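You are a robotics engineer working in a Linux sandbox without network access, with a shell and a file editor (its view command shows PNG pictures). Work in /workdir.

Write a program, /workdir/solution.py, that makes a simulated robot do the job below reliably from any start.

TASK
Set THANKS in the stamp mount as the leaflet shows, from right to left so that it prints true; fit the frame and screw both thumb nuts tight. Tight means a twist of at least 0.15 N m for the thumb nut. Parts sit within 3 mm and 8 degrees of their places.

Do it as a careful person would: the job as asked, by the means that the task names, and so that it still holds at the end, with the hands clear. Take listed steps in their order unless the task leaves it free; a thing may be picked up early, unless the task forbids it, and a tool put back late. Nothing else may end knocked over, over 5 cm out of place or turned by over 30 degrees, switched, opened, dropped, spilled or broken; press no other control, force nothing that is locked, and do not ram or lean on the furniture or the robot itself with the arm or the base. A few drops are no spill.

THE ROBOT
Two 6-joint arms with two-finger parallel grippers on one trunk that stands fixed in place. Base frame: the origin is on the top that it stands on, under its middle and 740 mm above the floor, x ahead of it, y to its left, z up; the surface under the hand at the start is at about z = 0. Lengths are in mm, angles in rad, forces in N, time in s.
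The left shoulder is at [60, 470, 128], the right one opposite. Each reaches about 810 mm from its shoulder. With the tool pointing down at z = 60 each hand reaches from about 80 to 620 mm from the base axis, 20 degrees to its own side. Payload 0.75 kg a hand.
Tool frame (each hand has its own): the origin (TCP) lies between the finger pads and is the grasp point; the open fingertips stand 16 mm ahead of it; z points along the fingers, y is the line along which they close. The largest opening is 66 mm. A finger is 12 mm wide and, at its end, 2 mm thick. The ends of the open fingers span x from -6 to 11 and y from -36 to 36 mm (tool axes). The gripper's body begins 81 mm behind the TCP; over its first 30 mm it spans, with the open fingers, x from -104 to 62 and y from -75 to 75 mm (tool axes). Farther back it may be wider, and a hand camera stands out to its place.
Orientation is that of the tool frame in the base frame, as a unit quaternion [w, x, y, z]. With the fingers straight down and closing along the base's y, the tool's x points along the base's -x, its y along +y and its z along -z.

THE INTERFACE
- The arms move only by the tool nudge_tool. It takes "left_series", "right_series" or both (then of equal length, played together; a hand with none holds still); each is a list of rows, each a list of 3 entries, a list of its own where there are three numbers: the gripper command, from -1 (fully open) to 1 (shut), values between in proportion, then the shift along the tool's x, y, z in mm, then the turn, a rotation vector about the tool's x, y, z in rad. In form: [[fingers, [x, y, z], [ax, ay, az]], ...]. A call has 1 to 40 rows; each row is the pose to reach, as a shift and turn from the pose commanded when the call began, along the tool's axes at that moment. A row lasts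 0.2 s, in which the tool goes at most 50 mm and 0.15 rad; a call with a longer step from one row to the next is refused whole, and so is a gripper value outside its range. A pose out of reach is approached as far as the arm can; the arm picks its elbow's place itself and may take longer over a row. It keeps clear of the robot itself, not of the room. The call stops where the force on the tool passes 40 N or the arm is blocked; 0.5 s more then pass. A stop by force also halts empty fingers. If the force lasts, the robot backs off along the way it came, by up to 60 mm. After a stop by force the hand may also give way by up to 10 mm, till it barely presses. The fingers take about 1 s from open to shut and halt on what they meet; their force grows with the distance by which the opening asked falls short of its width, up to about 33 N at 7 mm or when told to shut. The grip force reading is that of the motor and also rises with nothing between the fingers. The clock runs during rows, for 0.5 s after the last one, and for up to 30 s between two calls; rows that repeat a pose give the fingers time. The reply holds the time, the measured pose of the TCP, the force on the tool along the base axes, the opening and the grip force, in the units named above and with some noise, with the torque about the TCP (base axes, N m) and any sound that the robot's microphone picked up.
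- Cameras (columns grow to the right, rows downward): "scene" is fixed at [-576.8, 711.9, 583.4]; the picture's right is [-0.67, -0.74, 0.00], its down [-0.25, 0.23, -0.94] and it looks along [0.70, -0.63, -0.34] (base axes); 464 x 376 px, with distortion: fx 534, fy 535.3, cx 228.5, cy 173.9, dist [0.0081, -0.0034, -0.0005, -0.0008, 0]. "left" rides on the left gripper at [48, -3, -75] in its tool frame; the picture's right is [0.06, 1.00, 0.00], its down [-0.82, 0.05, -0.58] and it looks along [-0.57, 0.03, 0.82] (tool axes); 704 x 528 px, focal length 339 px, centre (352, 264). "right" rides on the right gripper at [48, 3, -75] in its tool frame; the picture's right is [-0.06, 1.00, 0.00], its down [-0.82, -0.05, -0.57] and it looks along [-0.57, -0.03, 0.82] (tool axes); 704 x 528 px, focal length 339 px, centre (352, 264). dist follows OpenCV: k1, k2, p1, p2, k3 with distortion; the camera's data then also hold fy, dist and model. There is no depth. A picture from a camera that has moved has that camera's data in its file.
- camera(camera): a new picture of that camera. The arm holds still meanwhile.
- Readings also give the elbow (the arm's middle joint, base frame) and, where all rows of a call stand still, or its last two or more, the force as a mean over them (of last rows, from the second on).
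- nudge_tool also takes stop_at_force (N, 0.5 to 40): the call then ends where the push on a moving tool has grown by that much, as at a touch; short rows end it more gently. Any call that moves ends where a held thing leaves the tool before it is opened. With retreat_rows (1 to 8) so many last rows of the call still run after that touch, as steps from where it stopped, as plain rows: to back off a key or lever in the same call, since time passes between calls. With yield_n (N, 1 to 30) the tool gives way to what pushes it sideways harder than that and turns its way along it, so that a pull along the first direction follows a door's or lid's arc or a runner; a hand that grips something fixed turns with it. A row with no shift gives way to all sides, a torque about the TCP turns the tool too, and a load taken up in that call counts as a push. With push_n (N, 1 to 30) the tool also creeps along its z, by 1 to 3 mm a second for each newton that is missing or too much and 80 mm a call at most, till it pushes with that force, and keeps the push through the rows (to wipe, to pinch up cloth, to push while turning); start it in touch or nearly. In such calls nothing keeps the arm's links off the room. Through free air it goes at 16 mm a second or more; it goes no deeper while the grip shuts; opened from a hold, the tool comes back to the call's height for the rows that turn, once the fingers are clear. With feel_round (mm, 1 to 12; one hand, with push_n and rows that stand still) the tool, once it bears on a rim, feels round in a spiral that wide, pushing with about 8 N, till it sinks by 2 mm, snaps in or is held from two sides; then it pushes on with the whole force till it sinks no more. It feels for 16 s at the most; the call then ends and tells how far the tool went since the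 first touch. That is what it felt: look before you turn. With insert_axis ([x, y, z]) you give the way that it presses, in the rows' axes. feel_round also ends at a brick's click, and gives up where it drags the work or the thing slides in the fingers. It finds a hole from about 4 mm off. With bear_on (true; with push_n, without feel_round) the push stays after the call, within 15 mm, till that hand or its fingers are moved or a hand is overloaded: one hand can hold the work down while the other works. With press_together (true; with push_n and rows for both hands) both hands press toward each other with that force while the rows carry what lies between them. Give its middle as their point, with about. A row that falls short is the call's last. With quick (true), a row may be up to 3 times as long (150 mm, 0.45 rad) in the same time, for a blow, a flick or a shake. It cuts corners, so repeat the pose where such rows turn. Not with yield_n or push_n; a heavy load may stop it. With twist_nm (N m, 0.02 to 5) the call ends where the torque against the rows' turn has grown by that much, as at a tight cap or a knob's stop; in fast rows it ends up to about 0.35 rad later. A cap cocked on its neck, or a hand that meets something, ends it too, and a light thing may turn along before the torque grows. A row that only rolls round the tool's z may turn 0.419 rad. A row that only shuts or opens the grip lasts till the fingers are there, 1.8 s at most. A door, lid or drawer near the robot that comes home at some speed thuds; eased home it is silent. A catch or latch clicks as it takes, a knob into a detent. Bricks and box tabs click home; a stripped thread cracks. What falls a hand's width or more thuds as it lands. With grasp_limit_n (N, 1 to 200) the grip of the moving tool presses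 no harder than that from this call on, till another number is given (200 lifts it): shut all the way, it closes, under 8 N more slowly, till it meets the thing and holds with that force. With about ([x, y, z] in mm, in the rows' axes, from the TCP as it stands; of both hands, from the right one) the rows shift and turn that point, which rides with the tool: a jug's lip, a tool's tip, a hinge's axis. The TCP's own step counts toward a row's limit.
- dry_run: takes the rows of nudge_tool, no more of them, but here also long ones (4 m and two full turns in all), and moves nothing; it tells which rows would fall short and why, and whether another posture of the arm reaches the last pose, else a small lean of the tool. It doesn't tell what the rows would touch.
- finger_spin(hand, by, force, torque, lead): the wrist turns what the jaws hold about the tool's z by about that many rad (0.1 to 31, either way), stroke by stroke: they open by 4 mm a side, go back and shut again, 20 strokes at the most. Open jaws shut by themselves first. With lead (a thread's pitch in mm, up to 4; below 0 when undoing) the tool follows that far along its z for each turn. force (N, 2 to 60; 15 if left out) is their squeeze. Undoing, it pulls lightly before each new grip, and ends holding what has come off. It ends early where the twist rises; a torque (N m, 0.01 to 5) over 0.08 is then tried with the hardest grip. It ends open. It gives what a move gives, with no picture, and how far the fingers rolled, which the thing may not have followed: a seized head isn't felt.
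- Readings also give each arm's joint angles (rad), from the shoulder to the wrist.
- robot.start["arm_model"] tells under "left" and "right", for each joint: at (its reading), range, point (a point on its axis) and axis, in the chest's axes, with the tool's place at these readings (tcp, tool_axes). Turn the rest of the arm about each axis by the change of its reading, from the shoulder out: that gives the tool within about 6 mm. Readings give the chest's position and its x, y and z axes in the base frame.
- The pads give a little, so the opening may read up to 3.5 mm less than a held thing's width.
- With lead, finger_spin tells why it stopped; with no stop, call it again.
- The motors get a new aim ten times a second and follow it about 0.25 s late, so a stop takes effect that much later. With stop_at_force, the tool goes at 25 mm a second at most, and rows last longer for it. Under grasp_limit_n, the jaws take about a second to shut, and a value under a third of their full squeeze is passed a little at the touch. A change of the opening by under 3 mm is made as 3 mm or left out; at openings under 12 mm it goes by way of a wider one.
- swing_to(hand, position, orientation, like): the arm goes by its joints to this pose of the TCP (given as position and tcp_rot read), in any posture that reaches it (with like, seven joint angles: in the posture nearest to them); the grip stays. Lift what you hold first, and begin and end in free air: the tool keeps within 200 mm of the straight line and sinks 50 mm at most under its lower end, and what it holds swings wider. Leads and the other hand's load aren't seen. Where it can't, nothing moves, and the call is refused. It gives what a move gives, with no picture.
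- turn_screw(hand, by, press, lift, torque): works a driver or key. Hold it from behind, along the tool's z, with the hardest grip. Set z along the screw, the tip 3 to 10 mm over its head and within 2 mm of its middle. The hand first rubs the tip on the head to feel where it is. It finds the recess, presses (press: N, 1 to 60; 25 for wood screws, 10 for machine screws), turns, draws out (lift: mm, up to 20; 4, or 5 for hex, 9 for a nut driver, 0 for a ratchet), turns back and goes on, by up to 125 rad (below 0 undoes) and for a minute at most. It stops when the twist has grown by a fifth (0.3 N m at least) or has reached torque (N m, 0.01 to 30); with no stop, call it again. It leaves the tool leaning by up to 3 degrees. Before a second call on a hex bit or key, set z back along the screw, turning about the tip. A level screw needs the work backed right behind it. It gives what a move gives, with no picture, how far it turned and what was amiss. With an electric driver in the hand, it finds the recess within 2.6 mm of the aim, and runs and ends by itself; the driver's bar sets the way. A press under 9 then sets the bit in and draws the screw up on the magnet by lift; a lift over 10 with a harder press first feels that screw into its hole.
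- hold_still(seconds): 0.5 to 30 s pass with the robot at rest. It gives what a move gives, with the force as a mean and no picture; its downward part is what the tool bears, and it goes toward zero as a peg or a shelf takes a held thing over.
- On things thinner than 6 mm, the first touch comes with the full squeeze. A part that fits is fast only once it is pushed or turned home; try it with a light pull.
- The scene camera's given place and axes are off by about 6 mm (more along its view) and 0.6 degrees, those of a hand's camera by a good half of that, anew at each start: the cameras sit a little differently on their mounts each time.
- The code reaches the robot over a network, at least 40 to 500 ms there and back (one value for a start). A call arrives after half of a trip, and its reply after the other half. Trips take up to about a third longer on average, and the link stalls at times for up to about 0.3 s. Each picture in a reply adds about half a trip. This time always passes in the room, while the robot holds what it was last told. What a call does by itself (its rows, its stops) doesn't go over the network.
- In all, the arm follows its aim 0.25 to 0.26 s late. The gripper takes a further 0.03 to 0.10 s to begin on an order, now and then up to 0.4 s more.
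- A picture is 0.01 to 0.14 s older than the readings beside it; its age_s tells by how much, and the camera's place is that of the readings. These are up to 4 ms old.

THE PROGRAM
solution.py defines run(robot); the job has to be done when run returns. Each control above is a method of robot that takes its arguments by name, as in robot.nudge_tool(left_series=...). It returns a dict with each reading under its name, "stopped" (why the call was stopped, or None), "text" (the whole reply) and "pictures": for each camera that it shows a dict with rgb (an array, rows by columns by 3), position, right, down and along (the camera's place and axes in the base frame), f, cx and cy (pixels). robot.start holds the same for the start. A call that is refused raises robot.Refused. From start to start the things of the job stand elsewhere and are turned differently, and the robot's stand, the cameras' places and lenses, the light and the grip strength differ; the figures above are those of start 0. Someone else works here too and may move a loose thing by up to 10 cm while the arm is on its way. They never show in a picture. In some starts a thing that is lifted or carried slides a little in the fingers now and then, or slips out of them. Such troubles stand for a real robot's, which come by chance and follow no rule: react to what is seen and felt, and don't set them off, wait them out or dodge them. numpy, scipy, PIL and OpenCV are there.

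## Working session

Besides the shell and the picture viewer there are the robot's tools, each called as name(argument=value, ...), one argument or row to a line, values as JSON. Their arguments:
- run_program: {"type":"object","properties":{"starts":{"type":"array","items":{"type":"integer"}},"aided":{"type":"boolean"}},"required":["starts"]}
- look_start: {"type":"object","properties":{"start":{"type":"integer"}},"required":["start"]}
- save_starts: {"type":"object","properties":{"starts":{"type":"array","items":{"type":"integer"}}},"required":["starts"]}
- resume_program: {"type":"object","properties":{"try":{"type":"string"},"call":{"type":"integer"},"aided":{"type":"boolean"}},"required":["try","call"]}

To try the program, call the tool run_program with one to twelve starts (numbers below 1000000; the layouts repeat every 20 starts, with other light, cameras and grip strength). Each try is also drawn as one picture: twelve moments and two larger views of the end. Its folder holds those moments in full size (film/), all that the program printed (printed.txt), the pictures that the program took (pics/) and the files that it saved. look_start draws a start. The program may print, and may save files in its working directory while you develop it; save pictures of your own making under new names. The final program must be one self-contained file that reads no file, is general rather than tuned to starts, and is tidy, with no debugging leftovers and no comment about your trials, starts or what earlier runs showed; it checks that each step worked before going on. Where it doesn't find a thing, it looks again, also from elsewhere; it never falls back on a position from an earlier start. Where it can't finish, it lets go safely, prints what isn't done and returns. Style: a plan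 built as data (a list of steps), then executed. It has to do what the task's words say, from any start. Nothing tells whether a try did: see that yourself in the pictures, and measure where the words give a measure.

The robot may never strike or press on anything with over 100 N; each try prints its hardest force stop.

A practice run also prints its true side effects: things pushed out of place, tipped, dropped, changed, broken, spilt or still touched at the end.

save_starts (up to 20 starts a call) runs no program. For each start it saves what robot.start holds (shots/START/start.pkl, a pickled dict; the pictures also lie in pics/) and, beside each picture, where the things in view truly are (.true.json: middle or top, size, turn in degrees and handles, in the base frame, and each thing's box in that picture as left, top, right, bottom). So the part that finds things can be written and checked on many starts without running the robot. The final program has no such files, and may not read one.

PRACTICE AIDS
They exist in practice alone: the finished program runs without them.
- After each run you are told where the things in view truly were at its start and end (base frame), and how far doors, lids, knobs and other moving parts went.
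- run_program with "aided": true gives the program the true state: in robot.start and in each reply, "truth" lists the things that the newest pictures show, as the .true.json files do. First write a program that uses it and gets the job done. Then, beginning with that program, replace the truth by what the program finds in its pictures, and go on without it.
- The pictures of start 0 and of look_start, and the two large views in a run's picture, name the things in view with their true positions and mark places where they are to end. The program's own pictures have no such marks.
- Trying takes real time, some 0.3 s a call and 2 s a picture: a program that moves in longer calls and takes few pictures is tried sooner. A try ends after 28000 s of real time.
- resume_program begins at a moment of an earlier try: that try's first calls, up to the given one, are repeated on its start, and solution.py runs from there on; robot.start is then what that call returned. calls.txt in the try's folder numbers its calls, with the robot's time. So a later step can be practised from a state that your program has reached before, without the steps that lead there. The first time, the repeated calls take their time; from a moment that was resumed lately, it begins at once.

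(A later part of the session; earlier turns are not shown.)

View /workdir/dev/m1.png

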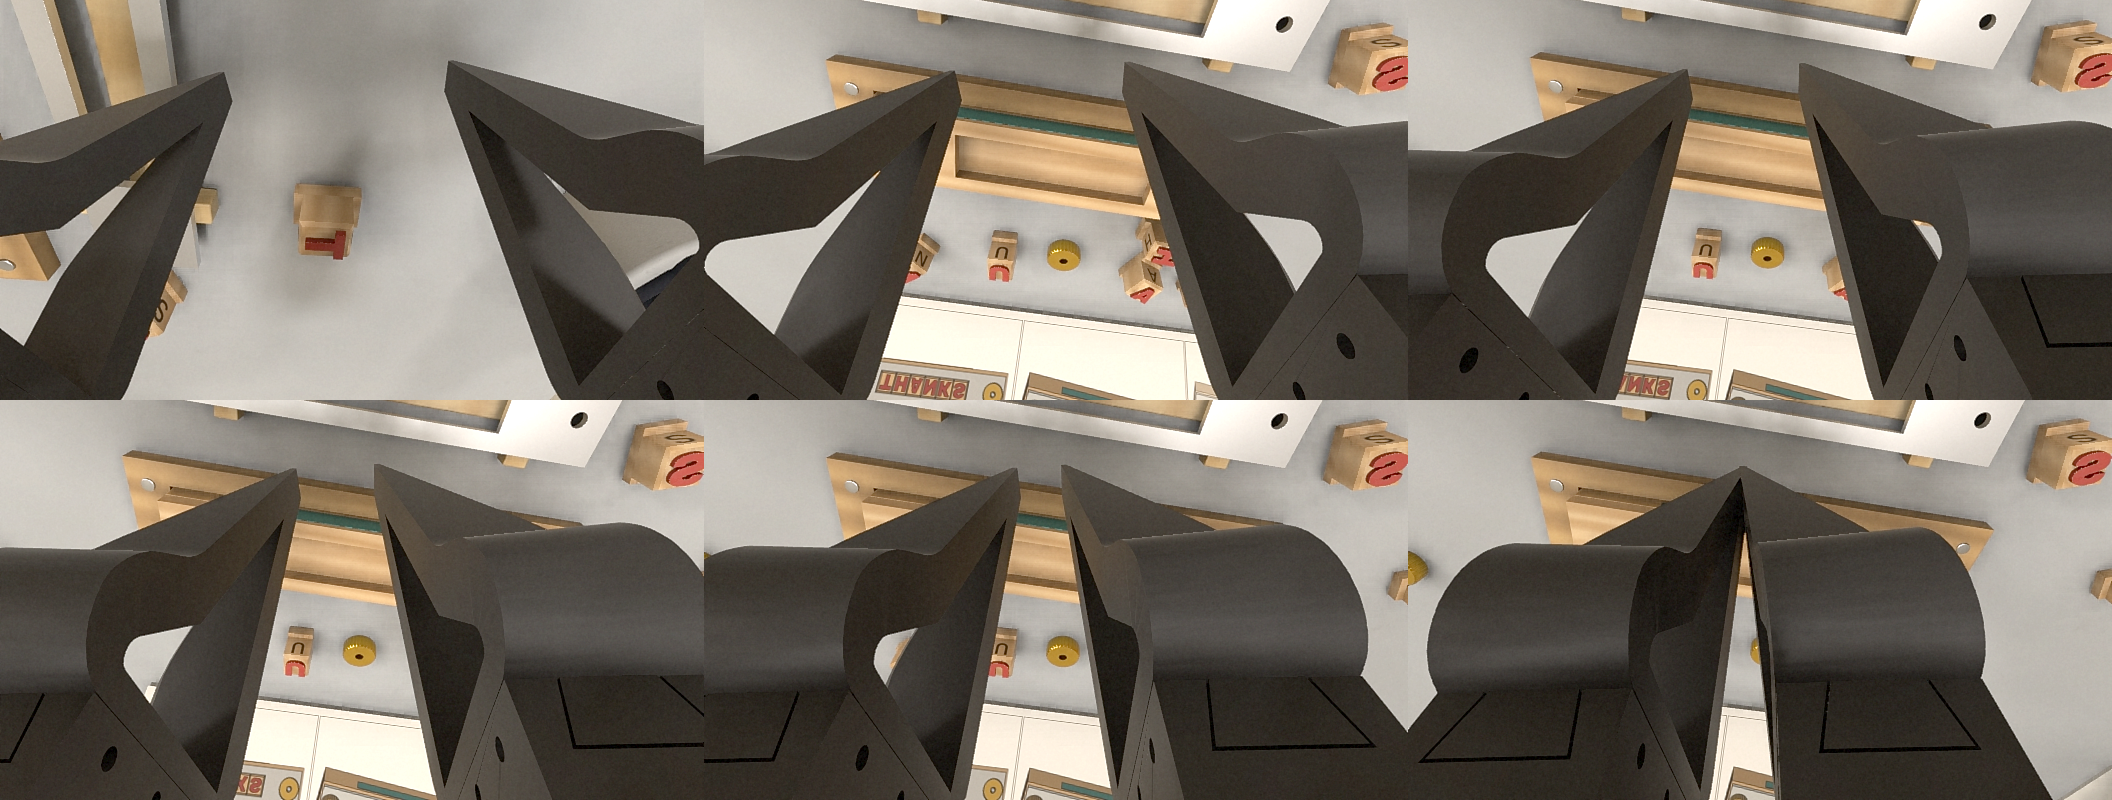

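```bash
cd /workdir; ls; ls dev runs; wc -l dev/*.py; cat solution.py
```

```text
dev
pics
runs
shots
solution.py
start0
dev:
an3.py
ba0.py
ba1.py
ba2.py
base.py
base2.py
edge.py
hid.py
hid0.pkl
hid2.py
kin.py
layouts.py
m1.png
m2.png
m_left.png
m_right.png
m_scene.png
mont.py
tri.py

runs:
002_start0
003_start0
004_start18
005_start18
006_start3
007_start3
   13 dev/an3.py
   22 dev/ba0.py
   52 dev/ba1.py
   34 dev/ba2.py
   31 dev/base.py
   71 dev/base2.py
   41 dev/edge.py
   18 dev/hid.py
   16 dev/hid2.py
   21 dev/kin.py
   10 dev/layouts.py
   17 dev/mont.py
   12 dev/tri.py
  358 total
import numpy as np, pickle, time, cv2
from scipy.spatial.transform import Rotation as Rot
def qR(q): return Rot.from_quat([q[1],q[2],q[3],q[0]]).as_matrix()
DOWN=np.array([[-1.,0,0],[0,1,0],[0,0,-1]])
def Rz(a): return Rot.from_rotvec([0,0,a]).as_matrix()
def Ry(a): return Rot.from_rotvec([0,a,0]).as_matrix()
def Rx(a): return Rot.from_rotvec([a,0,0]).as_matrix()
class B:
    def __init__(s,robot):
        s.r=robot; s.last=robot.start; s.g={'left':-1,'right':-1}; s.log=[]; s.truth=robot.start.get('truth')
    def pose(s,h): return np.array(s.last[h+'_position'],float), qR(s.last[h+'_tcp_rot'])
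    def note(s,kind,rep,**kw):
        s.last={**s.last,**rep}
        if rep.get('truth'): s.truth=rep['truth']
        s.log.append((kind,kw,rep))
    def nudge(s,h,rows,**kw):
        rep=s.r.nudge_tool(**{h+'_series':rows},**kw); s.note('nudge',rep,h=h,rows=rows,**kw); return rep
    def go(s,h,p,R,g=None,step=30,**kw):
        p0,R0=s.pose(h)
        if g is not None: s.g[h]=g
        d=R0.T@(np.array(p,float)-p0); w=Rot.from_matrix(R0.T@R).as_rotvec()
        n=int(max(1,np.ceil(np.linalg.norm(d)/step),np.ceil(np.linalg.norm(w)/0.12)))
        rows=[[s.g[h],(d*k/n).tolist(),(w*k/n).tolist()] for k in range(1,n+1)]
        rows+=[rows[-1]]
        rep=s.nudge(h,rows,**kw)
        p1,R1=s.pose(h)
        print('go',h,np.round(p,1),'err',np.round(p1-p,1),np.round(np.degrees(Rot.from_matrix(R1@R.T).as_rotvec()),2),'F',rep[h+'_ft_force'],rep['stopped'],'t',rep['time_s'],list(rep.get('pictures',{})))
        return rep
    def cam(s,c):
        rep=s.r.camera(camera=c); s.note('cam',rep,c=c); return rep
    def save(s): pickle.dump(s.log,open('log.pkl','wb'))
import numpy as np
from scipy.spatial.transform import Rotation as Rot
def qR(q): return Rot.from_quat([q[1],q[2],q[3],q[0]]).as_matrix()
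J6=[0,1,3,4,5,6]
class Kin:
    def __init__(s,m,chest=(0,0,128)):
        s.at=np.array(m['at'])[J6]; s.pt=np.array(m['point'])[J6]+chest; s.ax=np.array(m['axis'])[J6]; s.ax/=np.linalg.norm(s.ax,axis=1,keepdims=True)
        s.p=np.array(m['tcp'])+chest; s.R=Rot.from_matrix(np.array(m['tool_axes']).T).as_matrix()
    def fk(s,q,jac=False):
        R=np.eye(3);t=np.zeros(3);A=[];P=[]
        for a,p,d in zip(s.ax,s.pt,q-s.at):
            A.append(R@a);P.append(R@p+t); r=Rot.from_rotvec(a*d).as_matrix(); t=R@(p-r@p)+t; R=R@r
        p=R@s.p+t
        if jac: A=np.array(A); return p,R@s.R,np.vstack([np.cross(A,p-np.array(P)).T,A.T])
        return p,R@s.R
    def ik(s,p,R,q):
        q=q.copy()
        for _ in range(20):
            p0,R0,J=s.fk(q,True); e=np.r_[p-p0,Rot.from_matrix(R@R0.T).as_rotvec()]; d=np.linalg.solve(J,e); q+=d/max(1,abs(d).max()/0.4)
            if abs(d).max()<1e-7: break
        return q
class C(B):
    def __init__(s,robot):
        super().__init__(robot); s.cmd={h:s.pose(h) for h in('left','right')}
        s.K={h:Kin(robot.start['arm_model'][h]) for h in s.cmd}
    def q(s,h): return np.array(s.last[h+'_joint angles'])[J6]
    def play(s,h,poses,tag=None,**kw):
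        p0,R0=s.cmd[h]
        rows=[[s.g[h],(R0.T@(p-p0)).tolist(),Rot.from_matrix(R0.T@R).as_rotvec().tolist()] for p,R in poses]
        rep=s.r.nudge_tool(**{h+'_series':rows},**kw); s.cmd[h]=poses[-1]; s.note('nudge',rep,h=h,cmd=poses[-1],tag=tag)
        if 'short' in rep['text'] or rep['stopped']: print('ANOMALY',rep['stopped'],[l for l in rep['text'].split('\n') if 'short' in l]); s.cmd[h]=s.pose(h)
        return rep
    def to(s,h,p,R,g=None,step=30,hold=1,**kw):
        p0,R0=s.cmd[h]; p=np.array(p,float)
        if g is not None: s.g[h]=g
        d=p-p0; w=Rot.from_matrix(R@R0.T).as_rotvec()
        n=int(max(1,np.ceil(np.linalg.norm(d)/step),np.ceil(np.linalg.norm(w)/0.12)))
        P=[(p0+d*k/n,Rot.from_rotvec(w*k/n).as_matrix()@R0) for k in range(1,n+1)]
        return s.play(h,P+[P[-1]]*hold,**kw)
    def thing(s,name): return [t for t in s.truth if t['name']==name]
def run(robot):
    b=C(robot); h='right'; Y=Rz(np.pi/2)@DOWN; P=np.array([335,-100,90.]); K=b.K[h]
    def pr(t,r,qc): print(t,r['time_s'],r['right_position'],np.round((np.array(r['right_joint angles'])[J6]-q0)*1000).astype(int),'cmd',np.round((qc-q0)*1000).astype(int),r['right_ft_force'],r['right_moment'])
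    b.to('left',[250,330,250],DOWN)
    r=b.to(h,P,Y); q0=K.ik(P,Y,b.q(h)); pr('arr',r,q0)
    for k in range(6): pr('null',b.play(h,[(P,Y)]),q0)
    for k in range(5): pr('hold',robot.hold_still(seconds=0.5),q0)
    for k in range(4): pr('null4',b.play(h,[(P,Y)]*4),q0)
    for j,seq in ((1,[10,20,30,34,38,42,20,0,-10,-14,-18,-22,0]),(2,[6,10,14,18,10,4,0,-4,-8,-12,0]),(4,[4,8,12,16,8,4,0,-4,-8,-12,0]),(0,[2,4,6,8,4,0,-2,-4,0]),(3,[3,6,9,12,6,3,0,-3,-6,0])):
        for a in seq:
            q=q0.copy(); q[j]+=a/1000; pr(f'j{j}',b.play(h,[K.fk(q)]*2),q)
```

```bash
cd /workdir; cat dev/kin.py dev/edge.py dev/ba1.py dev/ba2.py
```

```text
import numpy as np
from scipy.spatial.transform import Rotation as Rot
def qR(q): return Rot.from_quat([q[1],q[2],q[3],q[0]]).as_matrix()
J6=[0,1,3,4,5,6]
class Kin:
    def __init__(s,m,chest=(0,0,128)):
        s.at=np.array(m['at'])[J6]; s.pt=np.array(m['point'])[J6]+chest; s.ax=np.array(m['axis'])[J6]; s.ax/=np.linalg.norm(s.ax,axis=1,keepdims=True)
        s.p=np.array(m['tcp'])+chest; s.R=Rot.from_matrix(np.array(m['tool_axes']).T).as_matrix()
    def fk(s,q,jac=False):
        R=np.eye(3);t=np.zeros(3);A=[];P=[]
        for a,p,d in zip(s.ax,s.pt,q-s.at):
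            A.append(R@a);P.append(R@p+t); r=Rot.from_rotvec(a*d).as_matrix(); t=R@(p-r@p)+t; R=R@r
        p=R@s.p+t
        if jac: A=np.array(A); return p,R@s.R,np.vstack([np.cross(A,p-np.array(P)).T,A.T])
        return p,R@s.R
    def ik(s,p,R,q):
        q=q.copy()
        for _ in range(20):
            p0,R0,J=s.fk(q,True); e=np.r_[p-p0,Rot.from_matrix(R@R0.T).as_rotvec()]; d=np.linalg.solve(J,e); q+=d/max(1,abs(d).max()/0.4)
            if abs(d).max()<1e-7: break
        return q
import numpy as np, cv2, json
from scipy.spatial.transform import Rotation as Rot
from scipy.optimize import least_squares
F=339.;C=np.array([351.5,263.5])
def load(f):
    d=json.load(open(f[:-4]+'.json')); rgb=cv2.imread(f)[:,:,::-1]
    return rgb,np.array(d['position']),Rot.from_matrix(np.array([d['right'],d['down'],d['along']]).T).as_matrix()
def feat(rgb):
    l=np.log(cv2.GaussianBlur(rgb.astype(np.float32),(0,0),0.7)+12)
    return l
def proj(P,p,R,f=F,c=C):
    q=(P-p)@R; return f*q[:,:2]/q[:,2:]+c
def seg(a,b,step=3):
    a=np.array(a,float);b=np.array(b,float); L=np.linalg.norm(b-a); n=max(2,int(L/step))
    t=(np.arange(n)+0.5)/n
    return a+t[:,None]*(b-a), np.tile((b-a)/L,(n,1))
def hidden(P,eye,boxes):
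    h=np.zeros(len(P),bool); d=eye-P
    for lo,hi in boxes:
        with np.errstate(all='ignore'):
            t0=(np.array(lo)+0.1-P)/d; t1=(np.array(hi)-0.1-P)/d
        a=np.minimum(t0,t1).max(1); b=np.maximum(t0,t1).min(1)
        h|=(a<b)&(b>0)&(a<1)
    return h
def find(img,uv,n,r,lin=None):
    t=np.stack([-n[:,1],n[:,0]],1); s=np.arange(-r-1,r+1.01,0.5)
    pr=0
    for k in (-1.5,0,1.5):
        m=(uv[:,None]+s[None,:,None]*n[:,None]+k*t[:,None]).astype(np.float32)
        pr=pr+cv2.remap(img,m[...,0],m[...,1],cv2.INTER_CUBIC,borderMode=cv2.BORDER_REPLICATE)/3
    g=np.linalg.norm(pr[:,2:]-pr[:,:-2],axis=2); s=s[1:-1]
    pk=(g[:,1:-1]>=g[:,:-2])&(g[:,1:-1]>=g[:,2:])
    sc=np.where(pk,g[:,1:-1],0)*np.exp(-0.5*(s[1:-1]/(0.7*r))**2)
    i=sc.argmax(1)+1; a=np.arange(len(i)); y0,y1,y2=g[a,i-1],g[a,i],g[a,i+1]
    off=s[i]+0.25*(y0-y2)/np.minimum(y0-2*y1+y2,-1e-9)
    return off,y1*(sc.max(1)>0)
def fingers(rgb):
    m=(cv2.GaussianBlur(rgb,(0,0),1).max(2)<58).astype(np.uint8)
    m=cv2.morphologyEx(m,cv2.MORPH_OPEN,np.ones((7,7),np.uint8))
    n,l=cv2.connectedComponents(m); keep=np.isin(l,[k for k in set(l[-1])|set(l[250:,0])|set(l[250:,-1]) if k])
    return cv2.dilate(keep.astype(np.uint8),np.ones((9,9),np.uint8))>0
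import sys,glob,pickle; sys.path.insert(0,'dev')
from edge import *
D=dict(px=40.2,py=133.5,pz=9,bz=25.4,rx=15.3,ry=58.1,rz=17.8,sy=93,sz=39.3,sr=3,cx=25.2,cy=121.8,cz=10,cr=4,ox=0,oy=0,bx=25,f=339,u0=351.5,v0=263.5,k1=0)
N=list(D)
def rect(x,y,z,o=(0,0)):
    c=[(o[0]+a*x,o[1]+b*y,z) for a,b in((-1,-1),(1,-1),(1,1),(-1,1))]; return [(c[i],c[(i+1)%4]) for i in range(4)]
def model(d,eye,cnt=None):
    o=(d['ox'],d['oy'])
    L=rect(d['px'],d['py'],d['pz'],o)+rect(d['px'],d['py'],0,o)+rect(d['bx'],108,d['bz'])+rect(d['rx'],d['ry'],d['bz'])+rect(d['rx'],d['ry'],d['rz'])
    n=[20,60]*2*3+[10,30]*4
    P=[];T=[];G=[]
    for k,((a,b),m) in enumerate(zip(L,n)):
        a=np.array(a);b=np.array(b);t=(np.arange(m)+1)/(m+1);P.append(a+t[:,None]*(b-a));T.append(np.tile((b-a)/np.linalg.norm(b-a),(m,1)));G+=[k//4]*m
    th=np.arange(12)*np.pi/6; u=np.stack([np.cos(th),np.sin(th),0*th],1); v=np.stack([-np.sin(th),np.cos(th),0*th],1)
    for a in(-1,1):
        for b in(-1,1): P.append(np.array([o[0]+a*d['cx'],o[1]+b*d['cy'],d['cz']])+d['cr']*u);T.append(v);G+=[5]*12
        c=np.array([0,a*d['sy'],0]); e=(eye-c)*[1,1,0]; e/=np.linalg.norm(e); s=np.array([-e[1],e[0],0])
        for b in(-1,1):
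            z=np.linspace(d['bz']+2,d['sz']-3,6); P.append(c+b*d['sr']*s+z[:,None]*[0,0,1]);T.append(np.tile([0,0,1.],(6,1)));G+=[6]*6
        t=np.linspace(-.7,.7,5)[:,None]
        P.append(c+[0,0,d['bz']]+d['sr']*(np.cos(t)*e+np.sin(t)*s));T.append(-np.sin(t)*e+np.cos(t)*s);G+=[7]*5
        P.append(c+[0,0,d['sz']]+(d['sr']-1)*(-np.cos(t)*e+np.sin(t)*s));T.append(np.sin(t)*e+np.cos(t)*s);G+=[8]*5
    B=[((-d['px'],-d['py'],0),(d['px'],d['py'],d['pz'])),((-25,-108,0),(25,108,d['rz'])),((-25,-108,0),(-d['rx'],108,d['bz'])),((d['rx'],-108,0),(25,108,d['bz'])),((-25,-108,0),(25,-d['ry'],d['bz'])),((-25,d['ry'],0),(25,108,d['bz']))]
    return np.vstack(P),np.vstack(T),np.array(G),B
def pj(P,p,R,d):
    q=(P-p)@R; x=q[:,:2]/q[:,2:]; return d['f']*x*(1+d['k1']*(x**2).sum(1,keepdims=True))+[d['u0'],d['v0']]
def app(p,R,e): return p+e[:3],Rot.from_rotvec(e[3:]/100).as_matrix()@R
def match(v,d,r):
    p,R=app(v['p'],v['R'],v['e']); P,T,G,B=model(d,p); uv=pj(P,p,R,d); t=pj(P+0.1*T,p,R,d)-uv; t/=np.linalg.norm(t,axis=1,keepdims=True); n=np.stack([t[:,1],-t[:,0]],1)
    ok=~hidden(P,p,B)&(uv>4).all(1)&(uv<[700,524]).all(1)&(((P-p)@R)[:,2]>10)
    ii=np.clip(uv.round().astype(int),0,[703,527]); ok&=~v['m'][ii[:,1],ii[:,0]]
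    i=np.where(ok)[0]; off,st=find(v['f'],uv[i],n[i],r); k=st>0.05
    v['c']=(i[k],n[i][k],(uv[i]+off[:,None]*n[i])[k],G[i][k]); v['eye']=p
def res(v,d,e):
    p,R=app(v['p'],v['R'],e); P=model(d,v['eye'])[0]; i,n,q,_=v['c']; return ((pj(P[i],p,R,d)-q)*n).sum(1)
if __name__=='__main__':
    fs=sorted(glob.glob('runs/003_start0/pics/*_right.png')); fs=fs[1:17]+fs[37:]
    V=[]
    for f in fs:
        rgb,p,R=load(f); v=dict(n=f[-13:-10],rgb=rgb,f=feat(rgb),m=fingers(rgb),p=p-[335,-70,0],R=R,e=np.array([4,-1,2.5,-3,3,-1.5])); V.append(v)
        for r in(14,10,8,5,3,2,2):
            match(v,D,r); v['e']=least_squares(lambda e:np.r_[res(v,D,e),(e-[4,-1,2.5,-3,3,-1.5])*0.1],v['e'],loss='cauchy',f_scale=r/4).x
        x=res(v,D,v['e']); v['q']=(abs(x)<0.7).mean(); print(v['n'],len(x),v['q'].round(2),v['e'][:3].round(1),np.degrees(v['e'][3:]/100).round(2))
    W=[v for v in V[:18] if v['q']>0.6]
    for it in range(3):
        for v in W: match(v,D,2)
        def full(x):
            d=dict(zip(N,x)); return np.concatenate([res(v,d,x[len(N)+6*k:len(N)+6*k+6]) for k,v in enumerate(W)])
        s=least_squares(full,np.r_[[D[k] for k in N],np.concatenate([v['e'] for v in W])],loss='cauchy',f_scale=0.3,x_scale='jac',max_nfev=12)
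        D=dict(zip(N,s.x))
        for k,v in enumerate(W): v['e']=s.x[len(N)+6*k:len(N)+6*k+6]
        print({k:round(float(x),3) for k,x in D.items()},np.median(abs(s.fun)))
import sys,glob,pickle; sys.path.insert(0,'dev')
from ba1 import *
D.update({'px': 39.937, 'py': 132.939, 'pz': 9.227, 'bz': 25.088, 'rx': 15.472, 'ry': 57.857, 'rz': 17.704, 'sy': 92.187, 'sz': 40.049, 'sr': 2.923, 'cx': 25.034, 'cy': 121.051, 'cz': 10.331, 'cr': 3.671})
def gn(fun,x,it,fs):
    for _ in range(it):
        r=fun(x); J=np.stack([(fun(x+1e-4*e)-r)/1e-4 for e in np.eye(len(x))],1); w=1/(1+(r/fs)**2); x=x-np.linalg.solve(J.T@(w[:,None]*J)+1e-6*np.eye(len(x)),J.T@(w*r))
    return x
def fitv(v,e0):
    v['e']=e0.copy()
    for r in(20,14,10,8,5,3,2,2):
        match(v,D,r); v['e']=gn(lambda e:np.r_[res(v,D,e),(e-e0)*0.1],v['e'],3,r/4)
    x=res(v,D,v['e']); v['q']=(abs(x)<0.7).mean(); v['N']=(abs(x)<0.7).sum()
def joint(W,D,free,its=4):
    for it in range(its):
        H=np.zeros((len(free)+6*len(W),)*2);g=np.zeros(len(H));a=[]
        for k,v in enumerate(W):
            match(v,D,2); r=res(v,D,v['e']); a.append(r)
            J=np.stack([(res(v,{**D,n:D[n]+1e-4},v['e'])-r)/1e-4 for n in free]+[(res(v,D,v['e']+1e-4*e)-r)/1e-4 for e in np.eye(6)],1)
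            w=1/(1+(r/0.3)**2); ix=np.r_[np.arange(len(free)),len(free)+6*k+np.arange(6)]; H[np.ix_(ix,ix)]+=J.T@(w[:,None]*J); g[ix]+=J.T@(w*r)
        d=-np.linalg.solve(H+1e-6*np.eye(len(H)),g)
        for n,x in zip(free,d): D[n]+=x
        for k,v in enumerate(W): v['e']=v['e']+d[len(free)+6*k:][:6]
    print({k:round(float(D[k]),3) for k in free},np.median(abs(np.concatenate(a))))
if __name__=='__main__':
    fs=sorted(glob.glob(sys.argv[1]+'/pics/*_right.png'))[1:22]
    V=[];e0=np.array([0,0,0,-3,3,0.])
    for f in fs:
        rgb,p,R=load(f); v=dict(n=f[-13:-10],rgb=rgb,f=feat(rgb),m=fingers(rgb),p=p-[335,-70,0],R=R); V.append(v)
        fitv(v,e0); print(v['n'],v['N'],v['q'].round(2),v['e'][:3].round(1),np.degrees(v['e'][3:]/100).round(2))
        if len(V)==1: e0=v['e']*[0,0,1,1,1,1]
    W=[v for v in V if v['q']>0.7]
    joint(W,D,['f','u0','v0','k1','ox','oy'],8)
    joint(W,D,N,8)
    for v in W: print(v['n'],v['e'][:3].round(1),np.degrees(v['e'][3:]/100).round(2))
```

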